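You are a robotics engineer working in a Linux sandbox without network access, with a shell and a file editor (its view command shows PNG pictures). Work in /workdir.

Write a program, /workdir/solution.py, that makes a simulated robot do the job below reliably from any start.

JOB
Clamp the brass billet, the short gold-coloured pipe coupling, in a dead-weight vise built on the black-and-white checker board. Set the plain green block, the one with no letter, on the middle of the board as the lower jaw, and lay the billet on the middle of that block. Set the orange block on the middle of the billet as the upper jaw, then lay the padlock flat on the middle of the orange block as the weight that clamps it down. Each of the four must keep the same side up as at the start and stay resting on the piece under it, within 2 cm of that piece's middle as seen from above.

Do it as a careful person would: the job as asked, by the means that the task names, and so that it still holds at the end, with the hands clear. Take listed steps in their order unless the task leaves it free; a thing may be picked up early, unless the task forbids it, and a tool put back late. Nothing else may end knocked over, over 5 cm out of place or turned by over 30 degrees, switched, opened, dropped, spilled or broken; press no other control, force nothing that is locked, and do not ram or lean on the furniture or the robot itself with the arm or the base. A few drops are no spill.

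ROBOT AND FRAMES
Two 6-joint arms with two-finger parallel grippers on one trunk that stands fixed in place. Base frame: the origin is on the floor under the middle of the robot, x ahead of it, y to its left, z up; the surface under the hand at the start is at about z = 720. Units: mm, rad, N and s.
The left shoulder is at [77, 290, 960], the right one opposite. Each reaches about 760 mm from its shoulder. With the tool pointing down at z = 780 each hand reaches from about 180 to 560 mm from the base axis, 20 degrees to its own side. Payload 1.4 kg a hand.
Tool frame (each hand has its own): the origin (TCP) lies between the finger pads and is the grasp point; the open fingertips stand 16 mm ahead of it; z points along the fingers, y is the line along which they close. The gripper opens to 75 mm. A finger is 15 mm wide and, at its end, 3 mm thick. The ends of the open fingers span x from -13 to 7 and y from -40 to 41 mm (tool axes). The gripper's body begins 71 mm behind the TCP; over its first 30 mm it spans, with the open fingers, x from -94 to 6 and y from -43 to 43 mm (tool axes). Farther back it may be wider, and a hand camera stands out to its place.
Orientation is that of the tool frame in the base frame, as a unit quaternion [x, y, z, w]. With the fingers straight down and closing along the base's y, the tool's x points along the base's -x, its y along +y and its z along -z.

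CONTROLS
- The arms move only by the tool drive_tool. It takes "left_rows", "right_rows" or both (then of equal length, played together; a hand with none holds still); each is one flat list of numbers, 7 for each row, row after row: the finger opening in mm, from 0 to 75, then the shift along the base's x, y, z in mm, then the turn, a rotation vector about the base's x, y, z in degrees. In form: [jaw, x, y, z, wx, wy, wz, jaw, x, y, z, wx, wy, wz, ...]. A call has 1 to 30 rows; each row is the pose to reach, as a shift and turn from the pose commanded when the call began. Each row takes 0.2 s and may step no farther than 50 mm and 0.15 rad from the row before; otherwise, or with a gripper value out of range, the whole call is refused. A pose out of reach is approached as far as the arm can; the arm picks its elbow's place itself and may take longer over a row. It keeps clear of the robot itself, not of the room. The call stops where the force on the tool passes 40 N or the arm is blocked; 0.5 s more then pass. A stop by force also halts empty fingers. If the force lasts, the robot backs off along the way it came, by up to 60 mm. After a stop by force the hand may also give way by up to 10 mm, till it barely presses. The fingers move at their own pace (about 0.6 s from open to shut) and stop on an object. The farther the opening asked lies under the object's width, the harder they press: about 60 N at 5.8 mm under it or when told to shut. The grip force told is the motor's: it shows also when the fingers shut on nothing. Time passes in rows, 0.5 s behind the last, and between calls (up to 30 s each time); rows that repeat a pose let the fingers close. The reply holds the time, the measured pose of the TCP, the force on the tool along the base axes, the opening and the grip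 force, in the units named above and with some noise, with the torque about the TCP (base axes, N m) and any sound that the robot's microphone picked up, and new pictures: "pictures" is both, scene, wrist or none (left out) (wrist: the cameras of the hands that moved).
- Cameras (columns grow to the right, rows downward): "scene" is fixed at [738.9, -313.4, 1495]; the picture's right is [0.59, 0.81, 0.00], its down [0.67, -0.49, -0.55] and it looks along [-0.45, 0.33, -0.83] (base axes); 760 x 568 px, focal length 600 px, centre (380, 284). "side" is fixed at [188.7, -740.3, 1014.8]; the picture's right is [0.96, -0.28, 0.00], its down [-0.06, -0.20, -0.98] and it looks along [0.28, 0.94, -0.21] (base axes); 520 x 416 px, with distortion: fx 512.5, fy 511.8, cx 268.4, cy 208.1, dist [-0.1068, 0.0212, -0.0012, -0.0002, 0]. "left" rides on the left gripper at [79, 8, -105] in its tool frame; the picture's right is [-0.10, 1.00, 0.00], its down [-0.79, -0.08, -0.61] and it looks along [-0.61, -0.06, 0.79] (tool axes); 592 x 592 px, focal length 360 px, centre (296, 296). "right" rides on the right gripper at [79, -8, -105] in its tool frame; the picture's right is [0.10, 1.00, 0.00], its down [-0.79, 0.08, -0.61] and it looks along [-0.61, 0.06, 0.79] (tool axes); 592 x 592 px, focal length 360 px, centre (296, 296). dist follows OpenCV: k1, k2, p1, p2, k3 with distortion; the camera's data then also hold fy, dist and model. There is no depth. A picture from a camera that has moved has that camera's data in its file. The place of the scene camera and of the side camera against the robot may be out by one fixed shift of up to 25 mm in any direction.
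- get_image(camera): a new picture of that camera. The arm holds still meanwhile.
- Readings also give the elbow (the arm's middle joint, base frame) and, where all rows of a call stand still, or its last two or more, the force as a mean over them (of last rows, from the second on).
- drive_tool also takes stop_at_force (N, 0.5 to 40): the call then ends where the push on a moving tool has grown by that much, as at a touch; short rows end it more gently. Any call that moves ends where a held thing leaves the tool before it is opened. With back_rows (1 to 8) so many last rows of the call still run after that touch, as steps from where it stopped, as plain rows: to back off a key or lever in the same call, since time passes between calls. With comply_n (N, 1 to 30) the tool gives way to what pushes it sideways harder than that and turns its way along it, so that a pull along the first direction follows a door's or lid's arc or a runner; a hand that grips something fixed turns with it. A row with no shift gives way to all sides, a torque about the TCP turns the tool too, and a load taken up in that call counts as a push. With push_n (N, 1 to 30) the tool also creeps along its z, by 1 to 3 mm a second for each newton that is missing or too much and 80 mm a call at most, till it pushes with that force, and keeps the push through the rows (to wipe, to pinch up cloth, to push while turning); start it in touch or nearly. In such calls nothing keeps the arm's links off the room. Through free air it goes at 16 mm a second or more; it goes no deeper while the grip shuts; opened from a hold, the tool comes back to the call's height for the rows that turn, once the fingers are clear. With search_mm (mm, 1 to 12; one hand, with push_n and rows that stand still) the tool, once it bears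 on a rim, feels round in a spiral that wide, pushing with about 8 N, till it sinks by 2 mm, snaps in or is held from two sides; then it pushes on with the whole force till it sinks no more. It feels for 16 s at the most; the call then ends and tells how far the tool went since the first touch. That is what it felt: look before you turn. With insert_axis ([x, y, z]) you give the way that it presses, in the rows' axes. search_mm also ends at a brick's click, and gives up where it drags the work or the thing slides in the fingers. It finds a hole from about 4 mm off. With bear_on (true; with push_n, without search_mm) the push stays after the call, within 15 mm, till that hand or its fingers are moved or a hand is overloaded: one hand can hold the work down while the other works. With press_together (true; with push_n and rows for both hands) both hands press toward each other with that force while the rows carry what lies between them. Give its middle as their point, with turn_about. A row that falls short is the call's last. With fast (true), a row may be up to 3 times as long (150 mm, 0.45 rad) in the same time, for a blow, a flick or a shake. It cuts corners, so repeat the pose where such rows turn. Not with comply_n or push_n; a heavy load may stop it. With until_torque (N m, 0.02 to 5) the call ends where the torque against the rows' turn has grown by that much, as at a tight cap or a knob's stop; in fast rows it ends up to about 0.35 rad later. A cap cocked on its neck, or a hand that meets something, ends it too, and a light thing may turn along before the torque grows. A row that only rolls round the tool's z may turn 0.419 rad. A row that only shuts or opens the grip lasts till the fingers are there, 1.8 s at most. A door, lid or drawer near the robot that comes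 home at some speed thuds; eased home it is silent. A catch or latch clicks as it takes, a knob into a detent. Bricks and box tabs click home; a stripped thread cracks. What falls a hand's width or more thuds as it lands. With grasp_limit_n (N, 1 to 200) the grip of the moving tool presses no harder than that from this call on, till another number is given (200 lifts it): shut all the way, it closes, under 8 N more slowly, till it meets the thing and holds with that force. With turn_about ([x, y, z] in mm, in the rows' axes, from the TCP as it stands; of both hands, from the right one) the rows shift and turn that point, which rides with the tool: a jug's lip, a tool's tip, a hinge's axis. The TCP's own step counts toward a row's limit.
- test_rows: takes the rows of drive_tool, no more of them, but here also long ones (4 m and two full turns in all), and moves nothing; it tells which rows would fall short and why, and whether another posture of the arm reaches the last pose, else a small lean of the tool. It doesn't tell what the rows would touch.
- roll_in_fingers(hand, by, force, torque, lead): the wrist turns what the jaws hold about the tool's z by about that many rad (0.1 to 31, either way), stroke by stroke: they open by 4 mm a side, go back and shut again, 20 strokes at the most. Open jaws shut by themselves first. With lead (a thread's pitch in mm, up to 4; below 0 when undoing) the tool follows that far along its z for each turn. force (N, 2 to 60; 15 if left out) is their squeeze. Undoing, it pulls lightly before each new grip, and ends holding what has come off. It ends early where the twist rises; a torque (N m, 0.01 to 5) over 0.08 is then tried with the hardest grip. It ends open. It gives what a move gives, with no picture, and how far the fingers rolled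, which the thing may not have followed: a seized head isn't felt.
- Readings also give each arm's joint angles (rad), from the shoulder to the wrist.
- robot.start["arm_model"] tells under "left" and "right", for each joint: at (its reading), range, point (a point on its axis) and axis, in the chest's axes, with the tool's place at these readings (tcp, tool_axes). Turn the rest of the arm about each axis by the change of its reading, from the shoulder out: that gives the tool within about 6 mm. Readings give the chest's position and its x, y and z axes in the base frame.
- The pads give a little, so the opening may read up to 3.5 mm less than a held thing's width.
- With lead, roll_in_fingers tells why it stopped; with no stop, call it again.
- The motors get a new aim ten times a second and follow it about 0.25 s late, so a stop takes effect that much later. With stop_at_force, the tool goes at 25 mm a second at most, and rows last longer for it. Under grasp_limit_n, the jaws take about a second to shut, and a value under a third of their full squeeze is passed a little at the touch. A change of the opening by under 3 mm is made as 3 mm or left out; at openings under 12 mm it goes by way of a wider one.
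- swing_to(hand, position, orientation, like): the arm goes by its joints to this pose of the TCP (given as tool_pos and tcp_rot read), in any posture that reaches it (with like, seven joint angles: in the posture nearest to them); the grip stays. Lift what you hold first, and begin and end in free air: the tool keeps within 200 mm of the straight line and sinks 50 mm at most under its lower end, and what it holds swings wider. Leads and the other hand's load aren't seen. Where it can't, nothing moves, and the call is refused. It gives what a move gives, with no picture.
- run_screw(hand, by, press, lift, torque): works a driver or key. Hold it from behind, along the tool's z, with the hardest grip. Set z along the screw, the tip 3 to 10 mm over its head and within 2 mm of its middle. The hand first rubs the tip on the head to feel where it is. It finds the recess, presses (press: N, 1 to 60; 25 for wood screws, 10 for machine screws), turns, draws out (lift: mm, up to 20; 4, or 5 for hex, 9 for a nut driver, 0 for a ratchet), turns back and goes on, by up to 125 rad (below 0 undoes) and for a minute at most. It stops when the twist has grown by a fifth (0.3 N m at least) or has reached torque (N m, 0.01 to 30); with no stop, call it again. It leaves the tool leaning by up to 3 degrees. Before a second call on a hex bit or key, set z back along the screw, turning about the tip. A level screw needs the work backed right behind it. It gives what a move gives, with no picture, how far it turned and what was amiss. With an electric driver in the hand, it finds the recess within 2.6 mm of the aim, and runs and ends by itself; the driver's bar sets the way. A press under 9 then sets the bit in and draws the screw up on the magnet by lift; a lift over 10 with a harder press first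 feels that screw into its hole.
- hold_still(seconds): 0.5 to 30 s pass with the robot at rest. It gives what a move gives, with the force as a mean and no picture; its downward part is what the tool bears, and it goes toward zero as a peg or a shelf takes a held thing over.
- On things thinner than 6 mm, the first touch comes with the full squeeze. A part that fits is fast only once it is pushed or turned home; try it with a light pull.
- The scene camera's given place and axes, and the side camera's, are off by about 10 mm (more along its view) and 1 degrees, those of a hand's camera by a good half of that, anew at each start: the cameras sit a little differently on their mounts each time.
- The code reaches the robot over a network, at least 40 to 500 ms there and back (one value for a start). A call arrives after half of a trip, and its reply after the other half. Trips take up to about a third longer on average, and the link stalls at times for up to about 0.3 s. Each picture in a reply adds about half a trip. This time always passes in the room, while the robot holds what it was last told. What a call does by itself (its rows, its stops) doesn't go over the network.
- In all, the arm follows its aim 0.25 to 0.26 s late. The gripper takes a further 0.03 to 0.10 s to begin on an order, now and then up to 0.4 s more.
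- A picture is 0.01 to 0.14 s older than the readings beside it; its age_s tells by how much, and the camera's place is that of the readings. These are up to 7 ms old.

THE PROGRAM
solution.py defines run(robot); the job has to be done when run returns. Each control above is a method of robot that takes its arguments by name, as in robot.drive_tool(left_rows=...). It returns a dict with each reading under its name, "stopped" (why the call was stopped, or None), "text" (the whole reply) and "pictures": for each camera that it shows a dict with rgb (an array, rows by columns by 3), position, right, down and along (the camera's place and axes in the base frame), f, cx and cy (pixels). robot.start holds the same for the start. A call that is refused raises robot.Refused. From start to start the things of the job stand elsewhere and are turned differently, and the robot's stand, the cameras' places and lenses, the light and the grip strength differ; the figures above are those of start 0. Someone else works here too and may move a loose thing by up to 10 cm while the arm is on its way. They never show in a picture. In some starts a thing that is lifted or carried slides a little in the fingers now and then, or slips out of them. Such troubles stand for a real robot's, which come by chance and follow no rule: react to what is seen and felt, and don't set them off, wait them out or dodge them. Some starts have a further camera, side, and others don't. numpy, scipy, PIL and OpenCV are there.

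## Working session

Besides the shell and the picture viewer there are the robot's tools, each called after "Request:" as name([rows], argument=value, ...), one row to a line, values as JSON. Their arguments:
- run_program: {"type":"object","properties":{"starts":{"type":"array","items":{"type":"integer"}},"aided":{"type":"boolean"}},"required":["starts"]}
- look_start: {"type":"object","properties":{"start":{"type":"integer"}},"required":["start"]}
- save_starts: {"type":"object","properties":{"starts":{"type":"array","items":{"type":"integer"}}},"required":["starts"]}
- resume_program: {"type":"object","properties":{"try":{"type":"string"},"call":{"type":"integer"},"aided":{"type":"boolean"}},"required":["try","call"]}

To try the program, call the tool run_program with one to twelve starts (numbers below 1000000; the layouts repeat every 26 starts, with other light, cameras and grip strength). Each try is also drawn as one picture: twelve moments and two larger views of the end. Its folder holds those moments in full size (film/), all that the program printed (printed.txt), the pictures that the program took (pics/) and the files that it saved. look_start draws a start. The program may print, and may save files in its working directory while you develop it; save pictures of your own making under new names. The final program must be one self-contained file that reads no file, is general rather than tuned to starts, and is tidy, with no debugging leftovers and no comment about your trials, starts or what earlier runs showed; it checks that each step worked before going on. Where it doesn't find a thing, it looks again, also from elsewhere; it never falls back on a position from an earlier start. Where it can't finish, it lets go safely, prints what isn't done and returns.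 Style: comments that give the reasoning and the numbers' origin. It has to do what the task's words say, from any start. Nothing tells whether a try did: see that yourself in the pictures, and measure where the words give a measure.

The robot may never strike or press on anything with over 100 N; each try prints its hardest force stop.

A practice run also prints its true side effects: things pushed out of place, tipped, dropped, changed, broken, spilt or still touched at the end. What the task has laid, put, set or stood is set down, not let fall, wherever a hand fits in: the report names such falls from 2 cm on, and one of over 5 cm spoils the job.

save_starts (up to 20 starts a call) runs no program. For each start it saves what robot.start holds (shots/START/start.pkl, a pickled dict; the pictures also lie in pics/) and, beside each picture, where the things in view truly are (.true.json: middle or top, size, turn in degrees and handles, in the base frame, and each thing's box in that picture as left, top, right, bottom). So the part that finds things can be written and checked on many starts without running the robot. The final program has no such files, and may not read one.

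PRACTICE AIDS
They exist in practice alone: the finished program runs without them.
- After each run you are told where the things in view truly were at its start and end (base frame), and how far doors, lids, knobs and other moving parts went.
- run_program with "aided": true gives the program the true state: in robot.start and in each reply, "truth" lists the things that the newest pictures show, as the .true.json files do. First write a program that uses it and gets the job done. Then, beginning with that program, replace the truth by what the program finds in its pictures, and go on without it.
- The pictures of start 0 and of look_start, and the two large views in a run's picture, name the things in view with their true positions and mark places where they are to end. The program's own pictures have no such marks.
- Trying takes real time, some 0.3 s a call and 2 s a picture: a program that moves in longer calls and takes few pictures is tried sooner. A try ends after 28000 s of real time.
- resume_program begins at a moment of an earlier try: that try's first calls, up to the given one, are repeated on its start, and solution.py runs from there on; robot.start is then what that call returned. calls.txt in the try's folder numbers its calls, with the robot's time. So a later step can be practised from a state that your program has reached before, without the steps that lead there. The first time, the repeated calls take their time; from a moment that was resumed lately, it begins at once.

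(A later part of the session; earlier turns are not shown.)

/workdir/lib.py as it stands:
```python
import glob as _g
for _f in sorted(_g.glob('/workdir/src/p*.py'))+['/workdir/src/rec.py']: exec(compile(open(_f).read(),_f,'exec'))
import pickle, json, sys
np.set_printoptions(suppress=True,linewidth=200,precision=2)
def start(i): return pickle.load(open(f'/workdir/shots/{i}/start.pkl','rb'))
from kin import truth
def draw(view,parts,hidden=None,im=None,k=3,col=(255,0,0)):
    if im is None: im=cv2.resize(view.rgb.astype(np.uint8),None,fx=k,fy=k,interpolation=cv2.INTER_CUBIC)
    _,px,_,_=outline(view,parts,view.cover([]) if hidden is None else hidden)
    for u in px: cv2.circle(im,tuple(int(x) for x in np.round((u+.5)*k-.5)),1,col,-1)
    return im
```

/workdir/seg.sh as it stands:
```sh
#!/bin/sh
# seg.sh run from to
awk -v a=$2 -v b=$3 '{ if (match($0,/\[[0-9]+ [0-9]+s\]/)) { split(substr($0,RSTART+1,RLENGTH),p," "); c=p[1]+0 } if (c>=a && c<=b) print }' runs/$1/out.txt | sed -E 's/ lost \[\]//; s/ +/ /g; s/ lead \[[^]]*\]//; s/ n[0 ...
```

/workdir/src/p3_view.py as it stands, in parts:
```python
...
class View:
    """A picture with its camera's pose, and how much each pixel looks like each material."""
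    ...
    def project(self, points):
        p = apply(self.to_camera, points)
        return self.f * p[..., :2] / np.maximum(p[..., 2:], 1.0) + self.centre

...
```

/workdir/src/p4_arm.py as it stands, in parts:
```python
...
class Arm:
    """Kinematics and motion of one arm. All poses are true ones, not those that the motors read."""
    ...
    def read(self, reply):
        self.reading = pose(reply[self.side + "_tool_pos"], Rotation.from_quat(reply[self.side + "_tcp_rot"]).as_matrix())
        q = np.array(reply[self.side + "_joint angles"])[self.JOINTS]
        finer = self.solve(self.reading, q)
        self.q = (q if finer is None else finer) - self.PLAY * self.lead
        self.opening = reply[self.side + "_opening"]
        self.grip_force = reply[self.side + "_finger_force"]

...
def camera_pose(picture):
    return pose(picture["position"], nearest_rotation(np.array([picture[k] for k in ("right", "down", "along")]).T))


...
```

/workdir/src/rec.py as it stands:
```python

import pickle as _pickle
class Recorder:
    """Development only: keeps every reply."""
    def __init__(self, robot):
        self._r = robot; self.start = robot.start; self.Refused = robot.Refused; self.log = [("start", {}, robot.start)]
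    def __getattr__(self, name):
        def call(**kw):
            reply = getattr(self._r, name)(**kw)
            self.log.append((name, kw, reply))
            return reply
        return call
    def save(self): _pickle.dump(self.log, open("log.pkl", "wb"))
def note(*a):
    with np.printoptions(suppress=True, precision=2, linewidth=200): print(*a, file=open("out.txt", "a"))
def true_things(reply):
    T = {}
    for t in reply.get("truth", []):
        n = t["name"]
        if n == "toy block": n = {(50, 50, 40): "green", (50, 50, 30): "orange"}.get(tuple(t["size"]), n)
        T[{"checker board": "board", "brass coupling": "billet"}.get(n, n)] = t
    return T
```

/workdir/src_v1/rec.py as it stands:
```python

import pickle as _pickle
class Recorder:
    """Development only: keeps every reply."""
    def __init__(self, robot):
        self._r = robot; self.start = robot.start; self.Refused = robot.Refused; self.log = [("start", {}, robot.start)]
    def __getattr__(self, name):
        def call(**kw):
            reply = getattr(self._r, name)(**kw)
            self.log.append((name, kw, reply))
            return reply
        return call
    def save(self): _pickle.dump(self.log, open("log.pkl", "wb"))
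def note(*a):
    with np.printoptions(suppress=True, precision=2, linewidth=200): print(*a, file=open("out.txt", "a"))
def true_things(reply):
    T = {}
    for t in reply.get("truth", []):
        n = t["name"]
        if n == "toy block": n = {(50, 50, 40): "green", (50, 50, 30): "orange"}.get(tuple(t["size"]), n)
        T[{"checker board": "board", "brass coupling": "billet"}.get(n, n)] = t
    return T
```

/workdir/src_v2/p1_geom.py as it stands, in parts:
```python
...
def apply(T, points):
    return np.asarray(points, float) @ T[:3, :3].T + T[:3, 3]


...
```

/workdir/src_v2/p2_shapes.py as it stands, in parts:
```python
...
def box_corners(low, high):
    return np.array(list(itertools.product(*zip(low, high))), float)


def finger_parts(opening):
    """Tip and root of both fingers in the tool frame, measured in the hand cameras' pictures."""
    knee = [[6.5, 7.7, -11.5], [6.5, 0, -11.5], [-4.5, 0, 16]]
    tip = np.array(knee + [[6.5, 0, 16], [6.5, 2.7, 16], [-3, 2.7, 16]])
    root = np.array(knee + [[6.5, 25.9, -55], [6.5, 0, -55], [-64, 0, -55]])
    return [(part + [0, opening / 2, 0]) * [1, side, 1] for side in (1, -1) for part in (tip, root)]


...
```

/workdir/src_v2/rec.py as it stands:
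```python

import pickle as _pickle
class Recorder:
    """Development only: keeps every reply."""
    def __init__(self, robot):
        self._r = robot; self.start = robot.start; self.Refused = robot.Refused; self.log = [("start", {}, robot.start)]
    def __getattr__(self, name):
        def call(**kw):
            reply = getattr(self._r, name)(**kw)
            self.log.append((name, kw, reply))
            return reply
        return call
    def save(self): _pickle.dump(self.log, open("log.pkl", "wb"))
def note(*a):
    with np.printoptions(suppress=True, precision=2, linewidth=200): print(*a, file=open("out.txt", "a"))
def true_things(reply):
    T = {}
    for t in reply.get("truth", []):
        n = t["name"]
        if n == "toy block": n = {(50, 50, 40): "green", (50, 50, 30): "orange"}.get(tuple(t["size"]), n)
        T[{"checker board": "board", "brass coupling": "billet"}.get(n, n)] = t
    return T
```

View /workdir/viz/a.png

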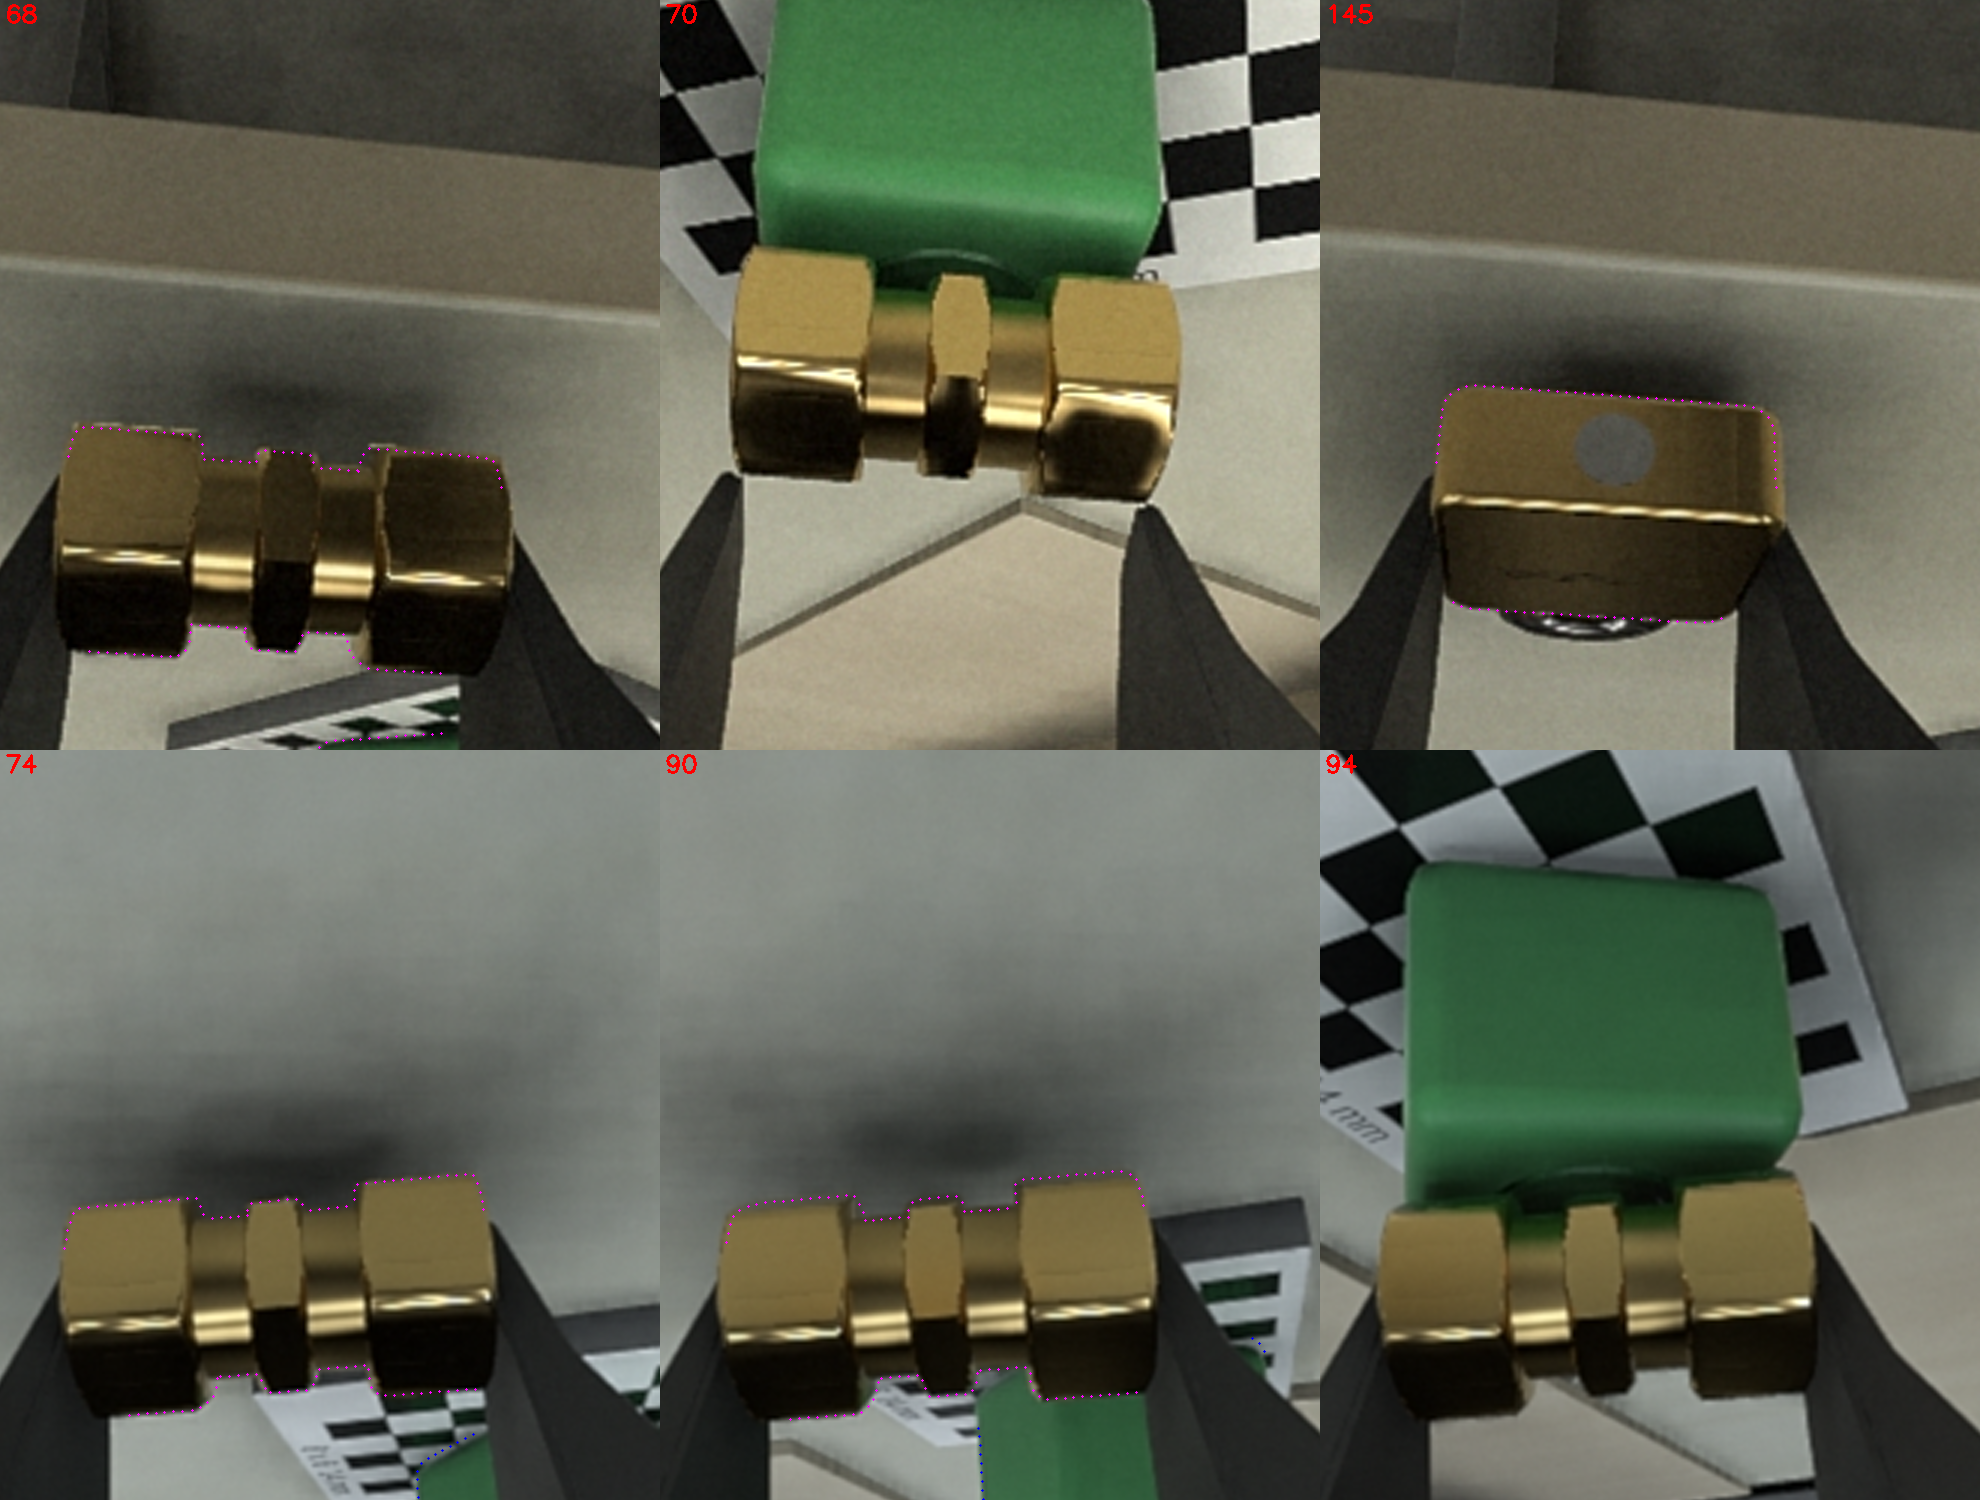

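View /workdir/viz/b.png

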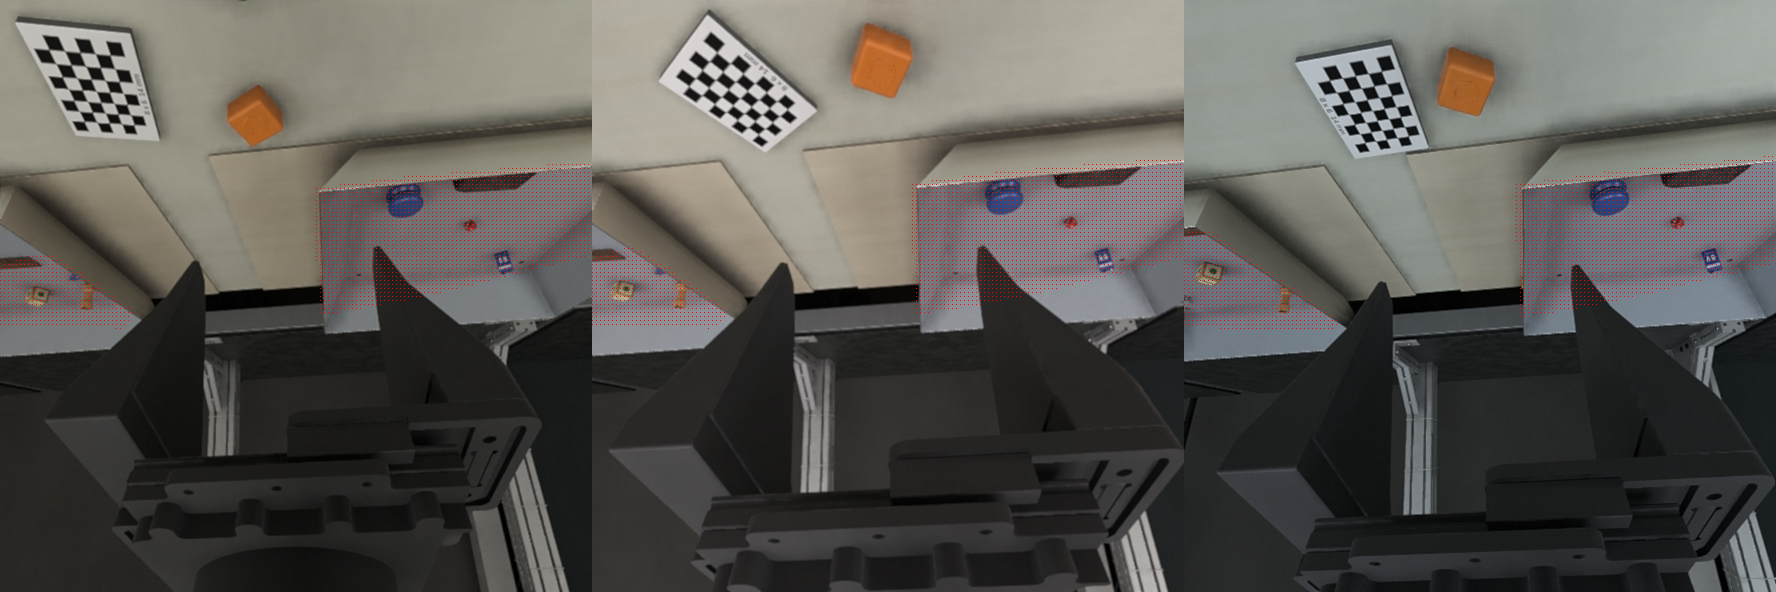

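```bash
cd /workdir && cat > t11.py <<'EOF'
from lib import *
import types
ims=[]
boxes=[((-94,-43,-101),(6,43,-71)),((-115,-45,-215),(10,45,-101)),((8,-15,-130),(80,15,-95)),((64,-24,-120),(94,24,-90))]
for i,cam,side in ((0,'scene','left'),(0,'side','right'),(3,'scene','left'),(5,'scene','left')):
    S=start(i)
    if cam not in S['pictures']: continue
    p=S['pictures'][cam]; v=View(p,camera_pose(p)); a=Arm(types.SimpleNamespace(start=S),side); T=a.reading
    im=cv2.resize(p['rgb'],None,fx=4,fy=4,interpolation=cv2.INTER_CUBIC); im=np.clip((im/255.)**.55*255,0,255).astype(np.uint8)
    for lo,hi in boxes:
        c=box_corners(lo,hi); u=((v.project(apply(T,c))+.5)*4).astype(int)
        for j in range(8):
            for k in range(j):
                if (c[j]!=c[k]).sum()==1: cv2.line(im,tuple(map(int,u[j])),tuple(map(int,u[k])),(255,0,0),1)
    for part in finger_parts(75):
        cv2.polylines(im,[cv2.convexHull(((v.project(apply(T,part))+.5)*4).astype(np.int32))],True,(0,255,0),1)
    u=((v.project(apply(T,[-30,0,-90]))+.5)*4).astype(int); im=cv2.copyMakeBorder(im,500,500,500,500,0); ims.append(im[u[1]:u[1]+1000,u[0]+50:u[0]+950])
cv2.imwrite('viz/a.png',np.vstack([np.hstack(ims[:2]),np.hstack(ims[2:4])])[:,:,::-1])
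EOF
python3 t11.py; ls runs/012_start7/film runs/011_start16/film
```

```text
runs/011_start16/film:
00_0s.png
01_14s.png
02_35s.png
03_56s.png
04_76s.png
05_92s.png
06_124s.png
07_149s.png
08_178s.png
09_211s.png
10_252s.png
11_294s.png

runs/012_start7/film:
00_0s.png
01_13s.png
02_32s.png
03_58s.png
04_76s.png
05_97s.png
06_115s.png
07_142s.png
08_168s.png
09_212s.png
10_250s.png
11_288s.png
```

View /workdir/viz/a.png

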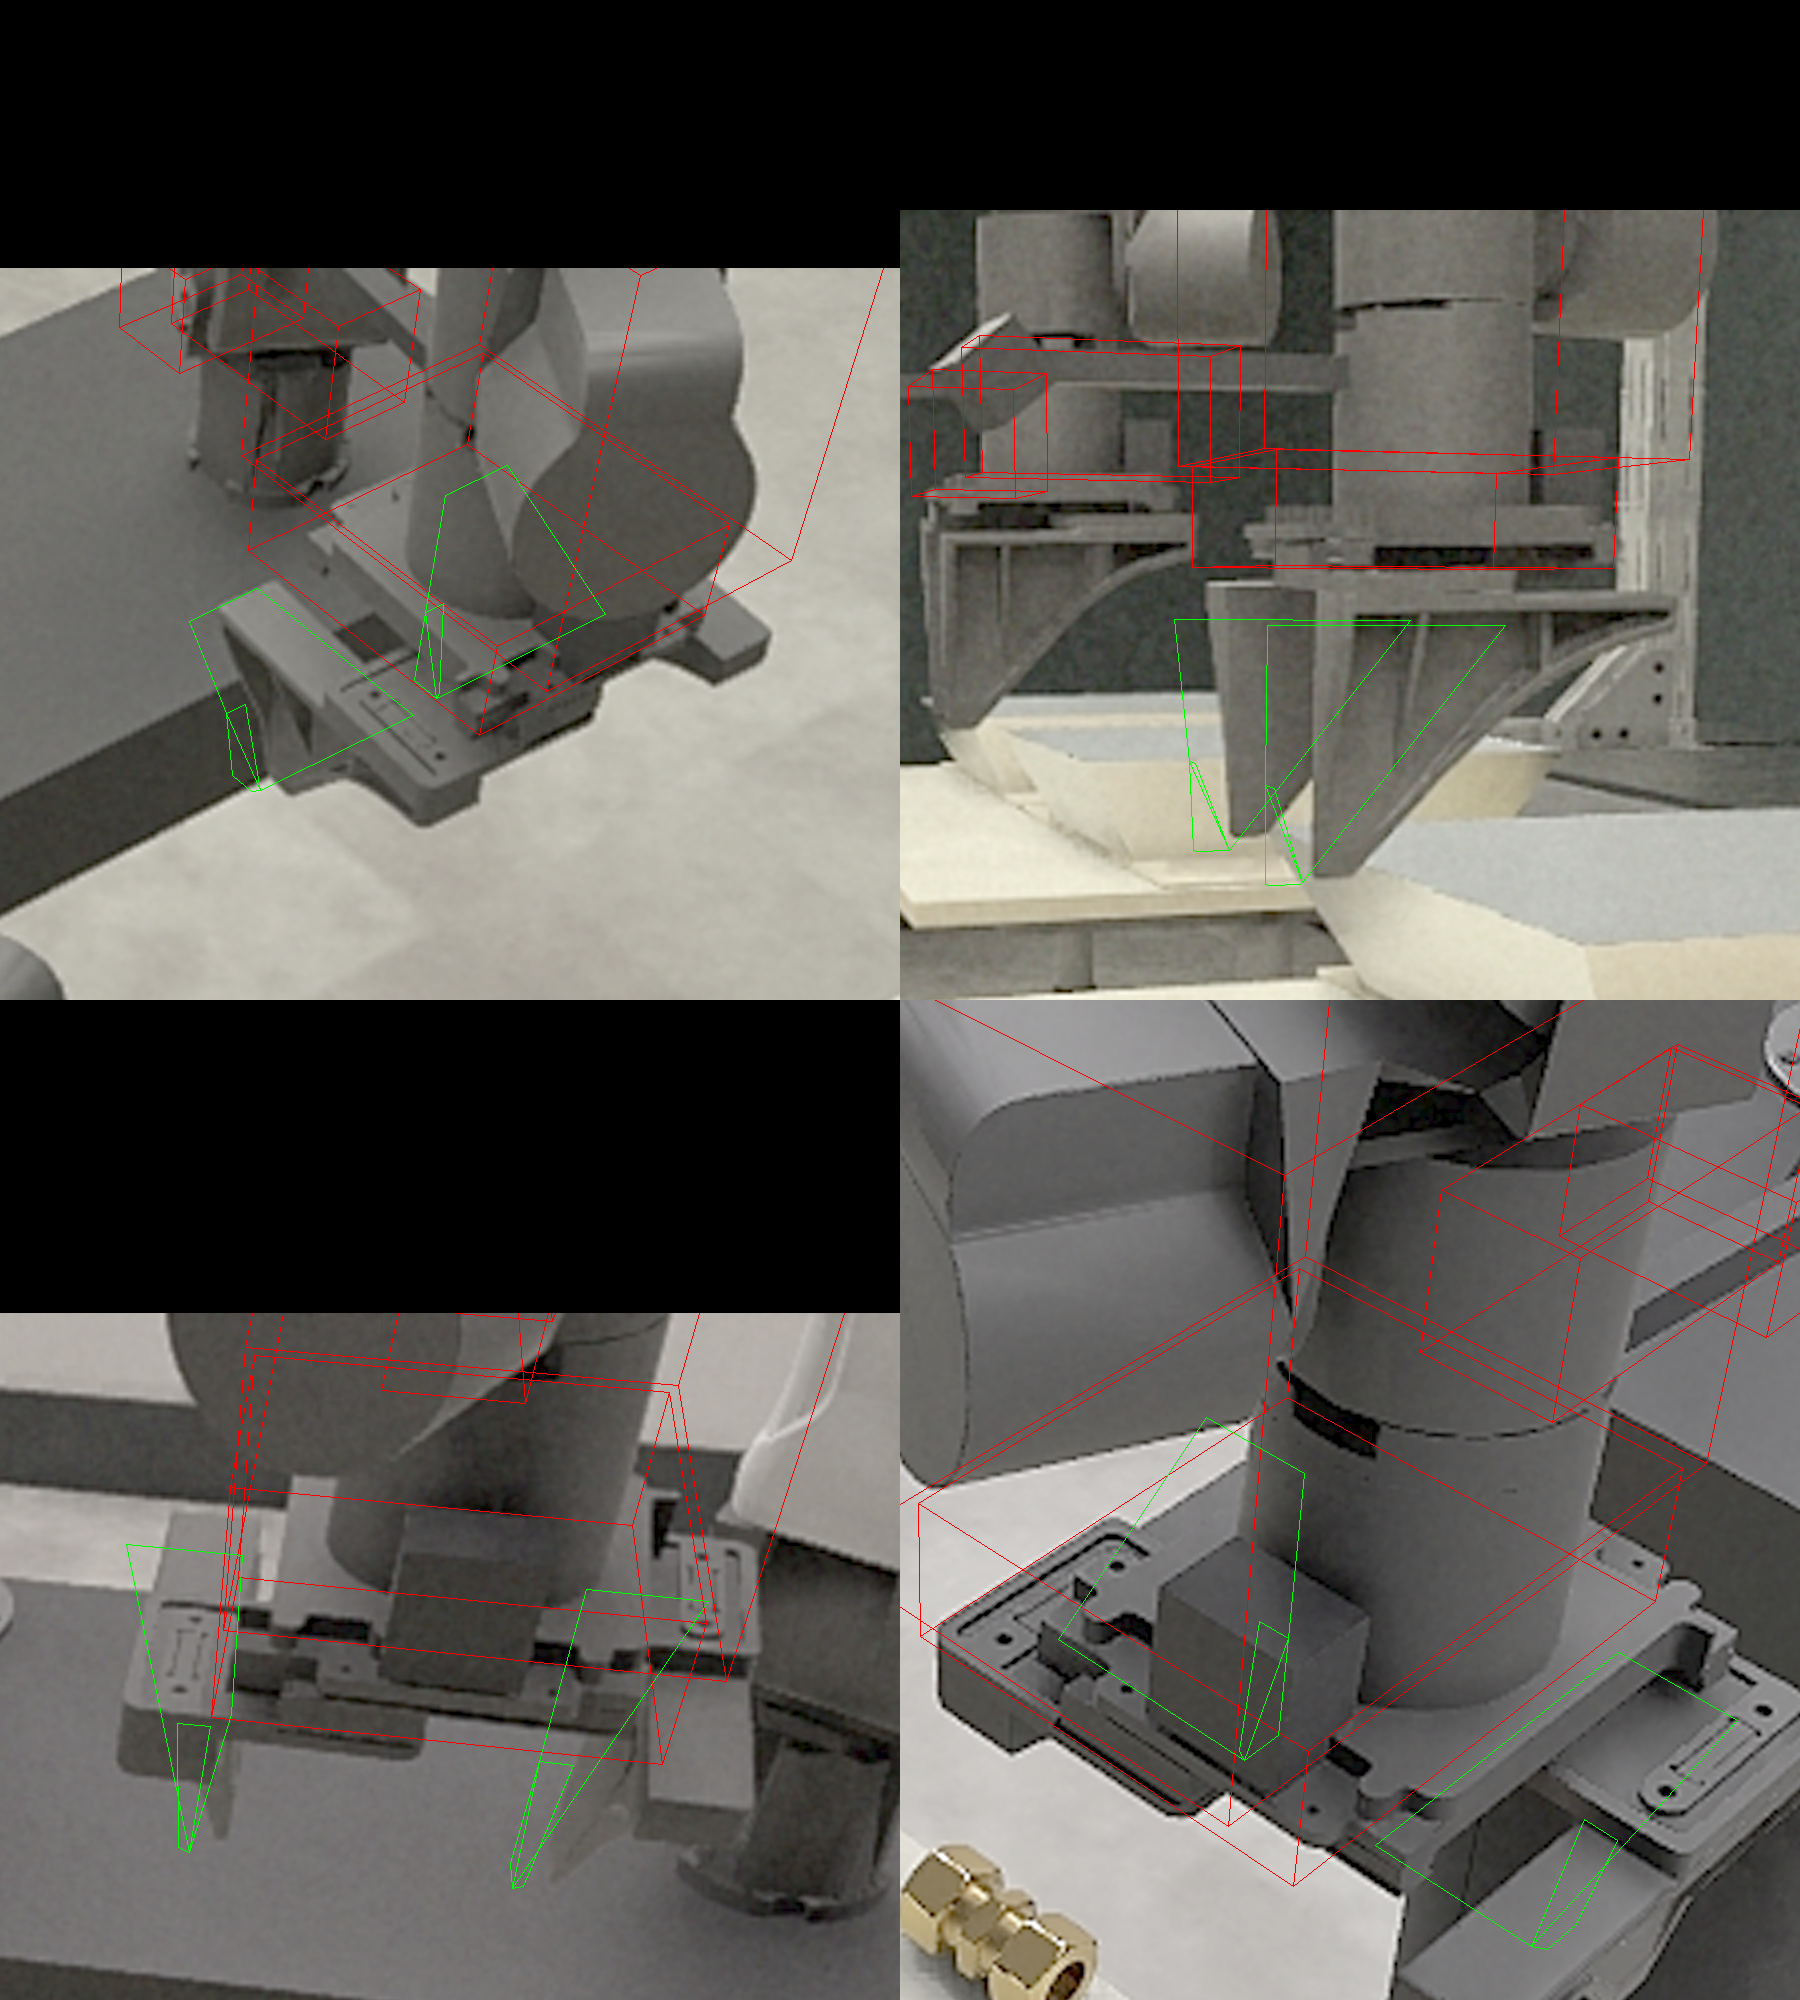

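```bash
cd /workdir && cat > slips.py <<'EOF'
from lib import *
import glob,os
# true height of the held thing against the read height of the tool, call by call
for d in sorted(sum((glob.glob(f'runs/{p}') for p in sys.argv[1:]),[])):
    if not os.path.exists(d+'/looks.pkl'): continue
    K=pickle.load(open(d+'/looks.pkl','rb')); txt=open(d+'/out.txt').read(); out=[]; first=None
    L=pickle.load(open(d+'/log.pkl','rb'))
    for k in K:
        if not k['held']: first=None; continue
        t=true_things(L[k['call']][2]).get(k['held'].split()[0])
        if not t: continue
        z=t['centre'][2]-k['tool'][2,3]
        if first is None: first=z; last=z; out.append(f"| {k['held'][:3]} {z:.0f}")
        if abs(z-last)>2.5: out.append(f"[{k['call']}:{z-last:+.0f} t{t['tilt']}]")
        last=z
    print(d[5:],' '.join(out),'LEFT:',[i for i,l in enumerate(L) if 'left the tool' in str(l[2].get('stopped'))])
EOF
python3 slips.py '00[5-9]_*' '01[12]_*'
```

```text
008_start0 | gre -4 | bil -7 | ora -6 LEFT: []
008_start2 | gre -5 LEFT: []
009_start0 | gre -4 | bil -6 [80:-4 t2] | bil -8 | ora -6 | pad -11 LEFT: []
009_start2 | gre -6 | bil -7 | bil -10 | ora -10 | ora -9 | pad -13 LEFT: [93]
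009_start22 | gre -5 | bil -8 | ora -10 | ora -6 | pad -12 LEFT: []
009_start3 | gre -7 [50:-3 t8] | bil -11 | ora -10 [109:-3 t2] | pad -12 LEFT: []
009_start5 | gre -5 | bil -7 | ora -9 | ora -8 LEFT: []
009_start9 | gre -5 | gre -2 [90:-3 t1] | bil -10 | ora -11 [166:+3 t0] | pad -10 LEFT: []
011_start0 | gre -4 | bil -7 [72:-3 t1] | ora -6 | pad -9 [121:-3 t2] LEFT: []
011_start10 | gre -7 [49:+3 t0] | bil -7 | ora -6 | pad -11 LEFT: []
011_start15 | gre -0 | bil -6 | ora -4 | pad -11 LEFT: []
011_start16 | gre -4 | bil -8 | ora -8 | pad -11 LEFT: []
011_start23 | gre -5 [49:-5 t6] | bil -7 | ora -9 | pad -11 LEFT: []
011_start24 | gre -7 | bil -8 | ora -11 [91:+3 t0] | pad -12 LEFT: []
011_start5 | gre -8 | bil -6 | ora -9 | pad -13 LEFT: []
011_start9 | gre -7 | bil -10 | ora -11 [99:+3 t1] | pad -11 LEFT: []
012_start1 | gre -5 | bil -7 LEFT: []
012_start11 | gre -5 | bil -8 | ora -6 | pad -13 LEFT: []
012_start12 | gre -3 | gre -7 | gre -7 | gre -5 | gre -6 | gre -4 | gre -4 | gre -6 | gre -4 | gre -4 | gre -3 | bil -9 | bil -10 | ora -5 [344:-4 t1] | pad -15 LEFT: [307]
012_start13 | gre -7 | bil -8 | ora -7 | pad -11 LEFT: []
012_start14 | gre -4 | bil -10 | bil -10 | bil -8 | bil -10 | bil -9 LEFT: [75, 203]
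012_start17 | gre -8 | bil -11 | ora -7 [88:+3 t1] | pad -10 LEFT: []
012_start2 | gre -5 | bil -6 | bil -9 | ora -8 | pad -11 LEFT: [69]
012_start3 | gre -6 | bil -10 | bil -8 | ora -9 | pad -12 LEFT: []
012_start4 | gre -4 | bil -7 | ora -5 | ora -7 | pad -12 | pad -12 LEFT: [72, 146]
012_start6 | gre -8 [49:+4 t1] | bil -20 | ora -9 | pad -12 | pad -13 LEFT: [110]
012_start7 | gre -3 | bil -10 LEFT: []
012_start8 | gre -5 | bil -9 | ora -8 | pad -12 LEFT: []
```

```bash
cd /workdir && ./seg.sh 012_start6 64 76; ./seg.sh 011_start23 44 56; ./seg.sh 012_start14 193 208; cat > t12.py <<'EOF'
from lib import *
for run,c in (('009_start2',93),('012_start2',69),('012_start4',69),('012_start4',146),('012_start6',110),('012_start12',307),('012_start14',75),('012_start14',203)):
    L=pickle.load(open(f'runs/{run}/log.pkl','rb')); n,kw,r=L[c]; side='left' if 'left_rows' in kw else 'right'
    rows=np.array(kw[side+'_rows']).reshape(-1,7)
    print(run,c,'t',L[c-4][2]['t'],L[c-3][2]['t'],L[c-2][2]['t'],L[c-1][2]['t'],r['t'],'from',L[c-1][2][side+'_tool_pos'],'to',r[side+'_tool_pos'],'grip',L[c-1][2][side+'_finger_force'],L[c-1][2][side+'_opening'],str(r['stopped'])[:20])
    print('    ',' '.join(f'({x:.0f},{y:.0f},{z:.0f})' for x,y,z in rows[:,1:4]))
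    for d in range(c+1,c+8):
        T=true_things(L[d][2])
        if 'pictures' in L[d][2] and L[d][2]['pictures']: print('    ',d,{k:(v['centre'],v['yaw'],v['tilt']) for k,v in T.items() if k in('billet','padlock')}); 
EOF
python3 t12.py
```

```text
[64 164s] look tool [401.8 11.1 775.1] open 75.1 seen ['green', 'billet', 'orange', 'padlock'] stack 1
 [65 166s] follow to [421.2 11.1 741.2] miss [ 0. -0.2 0.1 0. -0.1 -0. ] F [-3.8, 3.1, 1.1]
[66 167s] look tool [421.3 10.9 741.4] open 75.1 seen ['green', 'billet', 'orange', 'padlock'] stack 1
 [68 172s] follow to [421.4 10.6 756.5] miss [-0.7 0.5 -2.4 0.3 0.4 -0.3] F [-1.5, -0.4, -2.0]
[69 172s] look tool [420.7 11. 754.3] open 51.0 seen ['green', 'orange', 'padlock'] stack 1
 held billet in hand [ 6.1 0. 20.4] pose [425.5 11.1 733.6 0.2 0.2 -0.0] fit (0.25, 0.87, 7) TRUE [[435.0, 12.0, 734.0], 0]
[69 172s] PUT billet
 [70 178s] follow to [533.8 -2.1 823.7] miss [-2.4 1.1 -3.9 0.1 0.4 0.1] F [-7.0, 3.0, -0.7]
[71 179s] look tool [531.4 -1. 819.8] open 51.0 seen ['green'] stack 1
 held billet in hand [ 6. -0.1 20.2] pose [534.7 -4.5 799.3 -45.0 0.4 -0.1] fit (0.77, 0.77, 7) TRUE [[544.0, -4.0, 800.0], 1]
 offset [-0.9 1.1 16.7] board False true [-1. 1. 50.] yaw -135.0 
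 [72 181s] follow to [532.1 -2.1 807.2] miss [-2.2 2.1 -3.3 0.4 0.6 0.1] F [0.5, -0.8, 1.3]
[73 182s] look tool [529.9 -0. 803.9] open 51.0 seen ['green'] stack 1
 held billet in hand [ 6. -0. 20.2] pose [533.3 -3.3 783.3 -45.0 0.7 -0.3] fit (0.83, 0.84, 7) TRUE [[542.0, -3.0, 784.0], 1]
 offset [-2.9 2.3 0.7] board False true [-3. 2. 34.] yaw -135.0 
 [74 183s] follow to [529.9 -0. 802.2] miss [-0.1 0.2 1. -0. -0.1 -0.1] F [-0.7, 0.9, 2.3]
[75 184s] look tool [5.299e+02 2.000e-01 8.032e+02] open 51.0 seen ['green'] stack 1
 held billet in hand [ 6. -0. 20.2] pose [533.2 -3.1 782.6 -45.2 0.6 -0.2] fit (0.83, 0.83, 7) TRUE [[542.0, -3.0, 784.0], 1]
 offset [-2.8 2.2 0.5] board False true [-3. 2. 34.] yaw -135.0 
[75 184s] RELEASE
[44 119s] look tool [370.3 61.9 745.4] open 75.0 seen ['green'] stack 0
 [46 124s] follow to [370.8 61.9 759.6] miss [-0.2 -1.3 -3.1 -0.3 0.7 -0. ] F [-1.7, 0.0, -2.3]
[47 124s] look tool [370.5 60.7 756.7] open 49.0 seen [] stack 0
 held green in hand [2.1 0.1 5.6] pose [370.4 60.8 750.7 2.6 0.4 0.2] fit (1.0, 1.0, 1) TRUE [[369.0, 49.0, 752.0], 1]
[47 124s] PUT green block
 [48 130s] follow to [528.1 -68.1 776. ] miss [-0.9 -1.9 0.9 -0.1 0.1 -0.1] F [-1.0, -0.1, 0.7]
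[49 131s] look tool [527.1 -69.9 776.8] open 49.0 seen [] stack 0
 held green in hand [ 4.7 -0.2 7.7] pose [525.6 -70.9 768.0 29.7 0.1 -0.3] fit (0.3, 0.92, 31) TRUE [[521.0, -86.0, 767.0], 6]
 offset [-6.4 -0.9 18. ] board True true [-8. -2. 42.] yaw -62.0 
 [50 134s] follow to [533.5 -68.9 763.3] miss [ 0.8 -0.4 0.8 0.3 0. -0.1] F [-6.2, -1.6, 0.7]
[51 135s] look tool [534.3 -69.4 764.1] open 49.0 seen [] stack 0
 held green in hand [ 4.3 -0. 9.2] pose [533.4 -69.9 754.0 30.0 -3.6 -2.3] fit (0.85, 0.98, 31) TRUE [[528.0, -86.0, 754.0], 6]
 offset [1.4 0.1 4. ] board True true [-1. -2. 29.] yaw -62.0 
 [52 138s] follow to [533.5 -69.1 763.5] miss [-0.6 0.4 -0.8 -0.3 0. 0.2] F [-6.3, -2.9, -0.5]
[53 139s] look tool [532.9 -68.6 762.7] open 49.0 seen [] stack 0
 held green in hand [ 4.5 -0.1 9. ] pose [531.3 -69.7 752.8 30.5 0.2 0.0] fit (0.97, 0.97, 1) TRUE [[525.0, -84.0, 753.0], 2]
 offset [-0.7 0.3 2.8] board True true [-4. 0. 28.] yaw -62.0 
 [54 141s] follow to [532.9 -68.6 758.9] miss [ 1.8 1.3 2.1 0.3 -0.6 0.2] F [-3.1, -1.1, 2.7]
 [55 143s] follow to [532.9 -68.6 757.4] miss [ 1.1 0.8 3.8 0.1 -0.4 0.1] F [-3.5, -1.1, 1.4]
[56 144s] look tool [534. -67.8 761.2] open 49.0 seen [] stack 0
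 held green in hand [ 4.4 -0.1 9. ] pose [532.5 -68.9 751.3 30.6 -0.1 -0.1] fit (0.95, 0.95, 1) TRUE [[527.0, -83.0, 751.0], 2]
 offset [0.5 1.1 1.3] board True true [-2. 1. 26.] yaw -62.0 
[56 144s] RELEASE
[193 371s] look tool [581.8 54.5 792.4] open 75.0 seen ['green', 'billet', 'orange'] stack 1
 offset [-5.7 3.3 0. ] board False true [-6. 4. 34.] yaw -106.0 
 [195 375s] follow to [582.1 54.2 805.7] miss [-2.7 2. -6.6 0.2 0.8 -0.3] F [3.2, -1.8, -2.0]
[196 376s] look tool [579.4 56.2 799.2] open 51.3 seen ['green', 'orange'] stack 1
 held billet in hand [ 0.3 -0.5 10.5] pose [584.7 54.1 790.4 -16.6 0.3 -0.2] fit (0.57, 0.58, 7) TRUE [[582.0, 41.0, 790.0], 1]
 offset [-7.1 4.4 6.5] board False true [-9. 6. 40.] yaw -108.0 
[196 376s] PUT billet
 [197 378s] follow to [586.4 51.7 812.7] miss [-1.8 -0.2 -2.5 0. 0.4 -0.3] F [-3.3, 1.6, -0.2]
[198 379s] look tool [584.5 51.6 810.1] open 51.3 seen ['green'] stack 1
 held billet in hand [ 0.4 -0.8 10.5] pose [589.7 49.4 801.2 -15.3 0.4 -0.1] fit (0.65, 0.67, 7) TRUE [[587.0, 35.0, 802.0], 1]
 offset [-2.6 -1.5 19.1] board False true [-4. 0. 52.] yaw -107.0 
 [199 381s] follow to [587. 53.1 795.7] miss [-1.9 1.6 -1.2 0.4 0.4 0.4] F [0.0, -0.5, 1.5]
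[200 382s] TROUBLE the billet is not seen where the fingers should hold it | None
[200 382s] RECOVER
 [202 385s] follow to [585. 54.8 806.3] miss [-1.3 2. -5.3 0.3 0.7 0.1] F [0.4, -0.1, -3.3]
[202 385s] PUT billet
[203 387s] TROUBLE the arm was stopped | stopped in row 6 (left hand): the held thing left the tool; the commanded pose is now the measured one
[203 387s] RECOVER
 [206 392s] follow to [561.5 59.9 873.4] miss [ 2.5 -1.9 3.8 -0.6 -0.9 -0.4] F [6.0, -2.3, 0.1]
[208 394s] look tool [561.5 59.2 876.2] open 75.0 seen ['green', 'billet'] stack 1
 offset [ 7.6 2.1 -0.7] board False true [ 7. 2. 34.] yaw -105.0 
[208 394s] TROUBLE no hand can get at the orange block | None
[208 394s] RECOVER
009_start2 93 t 215.9 217.9 219.5 220.2 222.8 from [343.4, -41.2, 757.9] to [430.1, -83.8, 799.7] grip 56.9 51.2 stopped in row 8 (ri
     (5,-5,-0) (12,-9,3) (25,-15,10) (38,-22,16) (50,-29,21) (60,-37,19) (73,-43,25) (85,-50,31) (98,-56,37) (111,-62,43) (124,-64,47) (139,-56,47) (154,-49,47) (164,-44,47) (169,-42,47) (171,-40,47) (172,-40,47) (172,-40,47)
     94 {'billet': ([402.0, -82.0, 734.0], -76.0, 0), 'padlock': ([361.0, -251.0, 727.0], -90.0, 0)}
     98 {'billet': ([402.0, -82.0, 734.0], -76.0, 0), 'padlock': ([361.0, -251.0, 727.0], -90.0, 0)}
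012_start2 69 t 149.0 151.4 153.0 153.8 156.5 from [348.7, -39.5, 761.5] to [406.4, -70.1, 791.1] grip 56.6 51.2 stopped in row 5 (ri
     (7,-5,3) (15,-9,7) (29,-18,12) (41,-27,12) (56,-35,20) (71,-43,27) (86,-51,34) (100,-59,42) (115,-65,48) (131,-57,48) (147,-49,48) (157,-44,48) (163,-41,48) (165,-40,48) (167,-39,48) (167,-39,48)
     70 {'billet': ([380.0, -64.0, 734.0], -81.0, 0), 'padlock': ([361.0, -251.0, 727.0], -90.0, 0)}
     74 {'billet': ([380.0, -64.0, 734.0], -81.0, 0), 'padlock': ([361.0, -251.0, 727.0], -90.0, 0)}
012_start4 69 t 169.8 172.2 174.0 175.0 180.1 from [382.4, -67.5, 753.4] to [556.6, -14.5, 811.1] grip 56.9 51.2 None
     (2,-1,-3) (7,-2,-5) (20,1,1) (33,3,7) (46,5,13) (59,8,19) (71,10,25) (84,12,31) (97,15,37) (110,17,43) (123,21,47) (138,29,47) (153,38,47) (162,44,47) (167,47,47) (169,48,47) (171,49,47) (171,49,47)
     70 {'billet': ([552.0, -17.0, 784.0], -59.0, 1), 'padlock': ([407.0, -182.0, 727.0], -90.0, 0)}
     71 {'billet': ([552.0, -17.0, 784.0], -59.0, 1), 'padlock': ([407.0, -182.0, 727.0], -90.0, 0)}
     74 {'billet': ([556.0, -14.0, 784.0], -59.0, 0), 'padlock': ([407.0, -182.0, 727.0], -90.0, 0)}
     75 {'billet': ([556.0, -14.0, 784.0], -59.0, 0), 'padlock': ([407.0, -182.0, 727.0], -90.0, 0)}
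012_start4 146 t 327.6 330.0 331.8 332.8 336.0 from [392.4, -180.5, 748.2] to [430.9, -136.8, 797.1] grip 56.0 39.4 stopped in row 6 (ri
     (-1,7,1) (4,13,7) (12,23,18) (20,33,30) (26,42,35) (33,52,42) (41,62,53) (50,72,64) (58,82,75) (66,92,86) (75,103,96) (83,113,107) (91,123,118) (100,133,129) (111,142,130) (124,150,123) (138,158,116) (147,163,112) (151,166,110) (154,167,109) (155,168,108) (155,168,108)
     147 {'billet': ([556.0, -14.0, 784.0], -59.0, 0), 'padlock': ([416.0, -165.0, 727.0], -90.0, 0)}
     151 {'billet': ([556.0, -14.0, 784.0], -59.0, 0), 'padlock': ([416.0, -165.0, 727.0], -90.0, 0)}
012_start6 110 t 252.9 255.1 256.8 257.6 261.1 from [387.8, -66.9, 754.9] to [442.1, -46.9, 855.7] grip 50.7 39.4 stopped in row 9 (ri
     (1,-1,1) (5,0,8) (12,2,22) (19,5,36) (26,7,49) (33,9,63) (40,12,77) (47,14,90) (55,16,104) (60,17,107) (67,20,120) (75,23,133) (82,25,147) (89,28,160) (98,32,160) (110,42,148) (119,51,135) (128,60,123) (135,65,114) (138,67,110) (139,68,108) (140,68,106) (140,68,106)
     111 {'billet': ([542.0, -2.0, 784.0], -135.0, 0), 'padlock': ([444.0, -48.0, 727.0], -41.0, 0)}
     115 {'billet': ([542.0, -2.0, 784.0], -135.0, 0), 'padlock': ([444.0, -48.0, 727.0], -41.0, 0)}
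012_start12 307 t 653.9 656.0 657.5 658.3 663.5 from [483.3, -11.2, 761.4] to [576.8, -77.3, 823.3] grip 54.3 51.3 stopped in row 12 (r
     (-1,-1,2) (-1,-2,11) (-2,-2,29) (-2,-2,47) (4,-7,57) (17,-21,45) (32,-32,45) (46,-43,45) (61,-53,45) (75,-64,45) (85,-71,45) (89,-75,45) (92,-77,45) (93,-78,45) (93,-78,45)
     308 {'billet': ([538.0, -102.0, 743.0], -124.0, 61), 'padlock': ([419.0, -189.0, 727.0], -90.0, 0)}
     312 {'billet': ([538.0, -102.0, 743.0], -124.0, 61), 'padlock': ([419.0, -189.0, 727.0], -90.0, 0)}
012_start14 75 t 170.3 172.4 174.1 175.0 177.5 from [451.3, -12.2, 758.7] to [509.8, 38.9, 800.3] grip 50.6 51.3 stopped in row 7 (le
     (3,3,-1) (9,9,3) (20,19,11) (31,29,20) (42,39,28) (53,49,36) (64,60,44) (74,70,47) (85,75,45) (100,68,45) (114,61,45) (124,56,45) (129,53,45) (132,52,45) (133,51,45) (133,51,45)
     76 {'billet': ([485.0, 23.0, 734.0], -98.0, 0), 'padlock': ([400.0, -72.0, 727.0], -90.0, 0)}
     80 {'billet': ([485.0, 23.0, 734.0], -98.0, 0), 'padlock': ([400.0, -72.0, 727.0], -90.0, 0)}
012_start14 203 t 381.1 381.9 382.9 384.7 387.1 from [584.2, 38.6, 808.0] to [588.6, 33.3, 839.7] grip 50.6 51.3 stopped in row 6 (le
     (-1,0,-0) (-1,-2,8) (-1,-4,18) (-1,-5,23) (-1,-6,25) (-1,-6,26) (-1,-6,26)
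     204 {'billet': ([595.0, 37.0, 784.0], -105.0, 0), 'padlock': ([400.0, -72.0, 727.0], -90.0, 0)}
     208 {'billet': ([595.0, 37.0, 784.0], -105.0, 0), 'padlock': ([400.0, -72.0, 727.0], -90.0, 0)}
     209 {'billet': ([595.0, 37.0, 784.0], -105.0, 0), 'padlock': ([400.0, -72.0, 727.0], -90.0, 0)}
```

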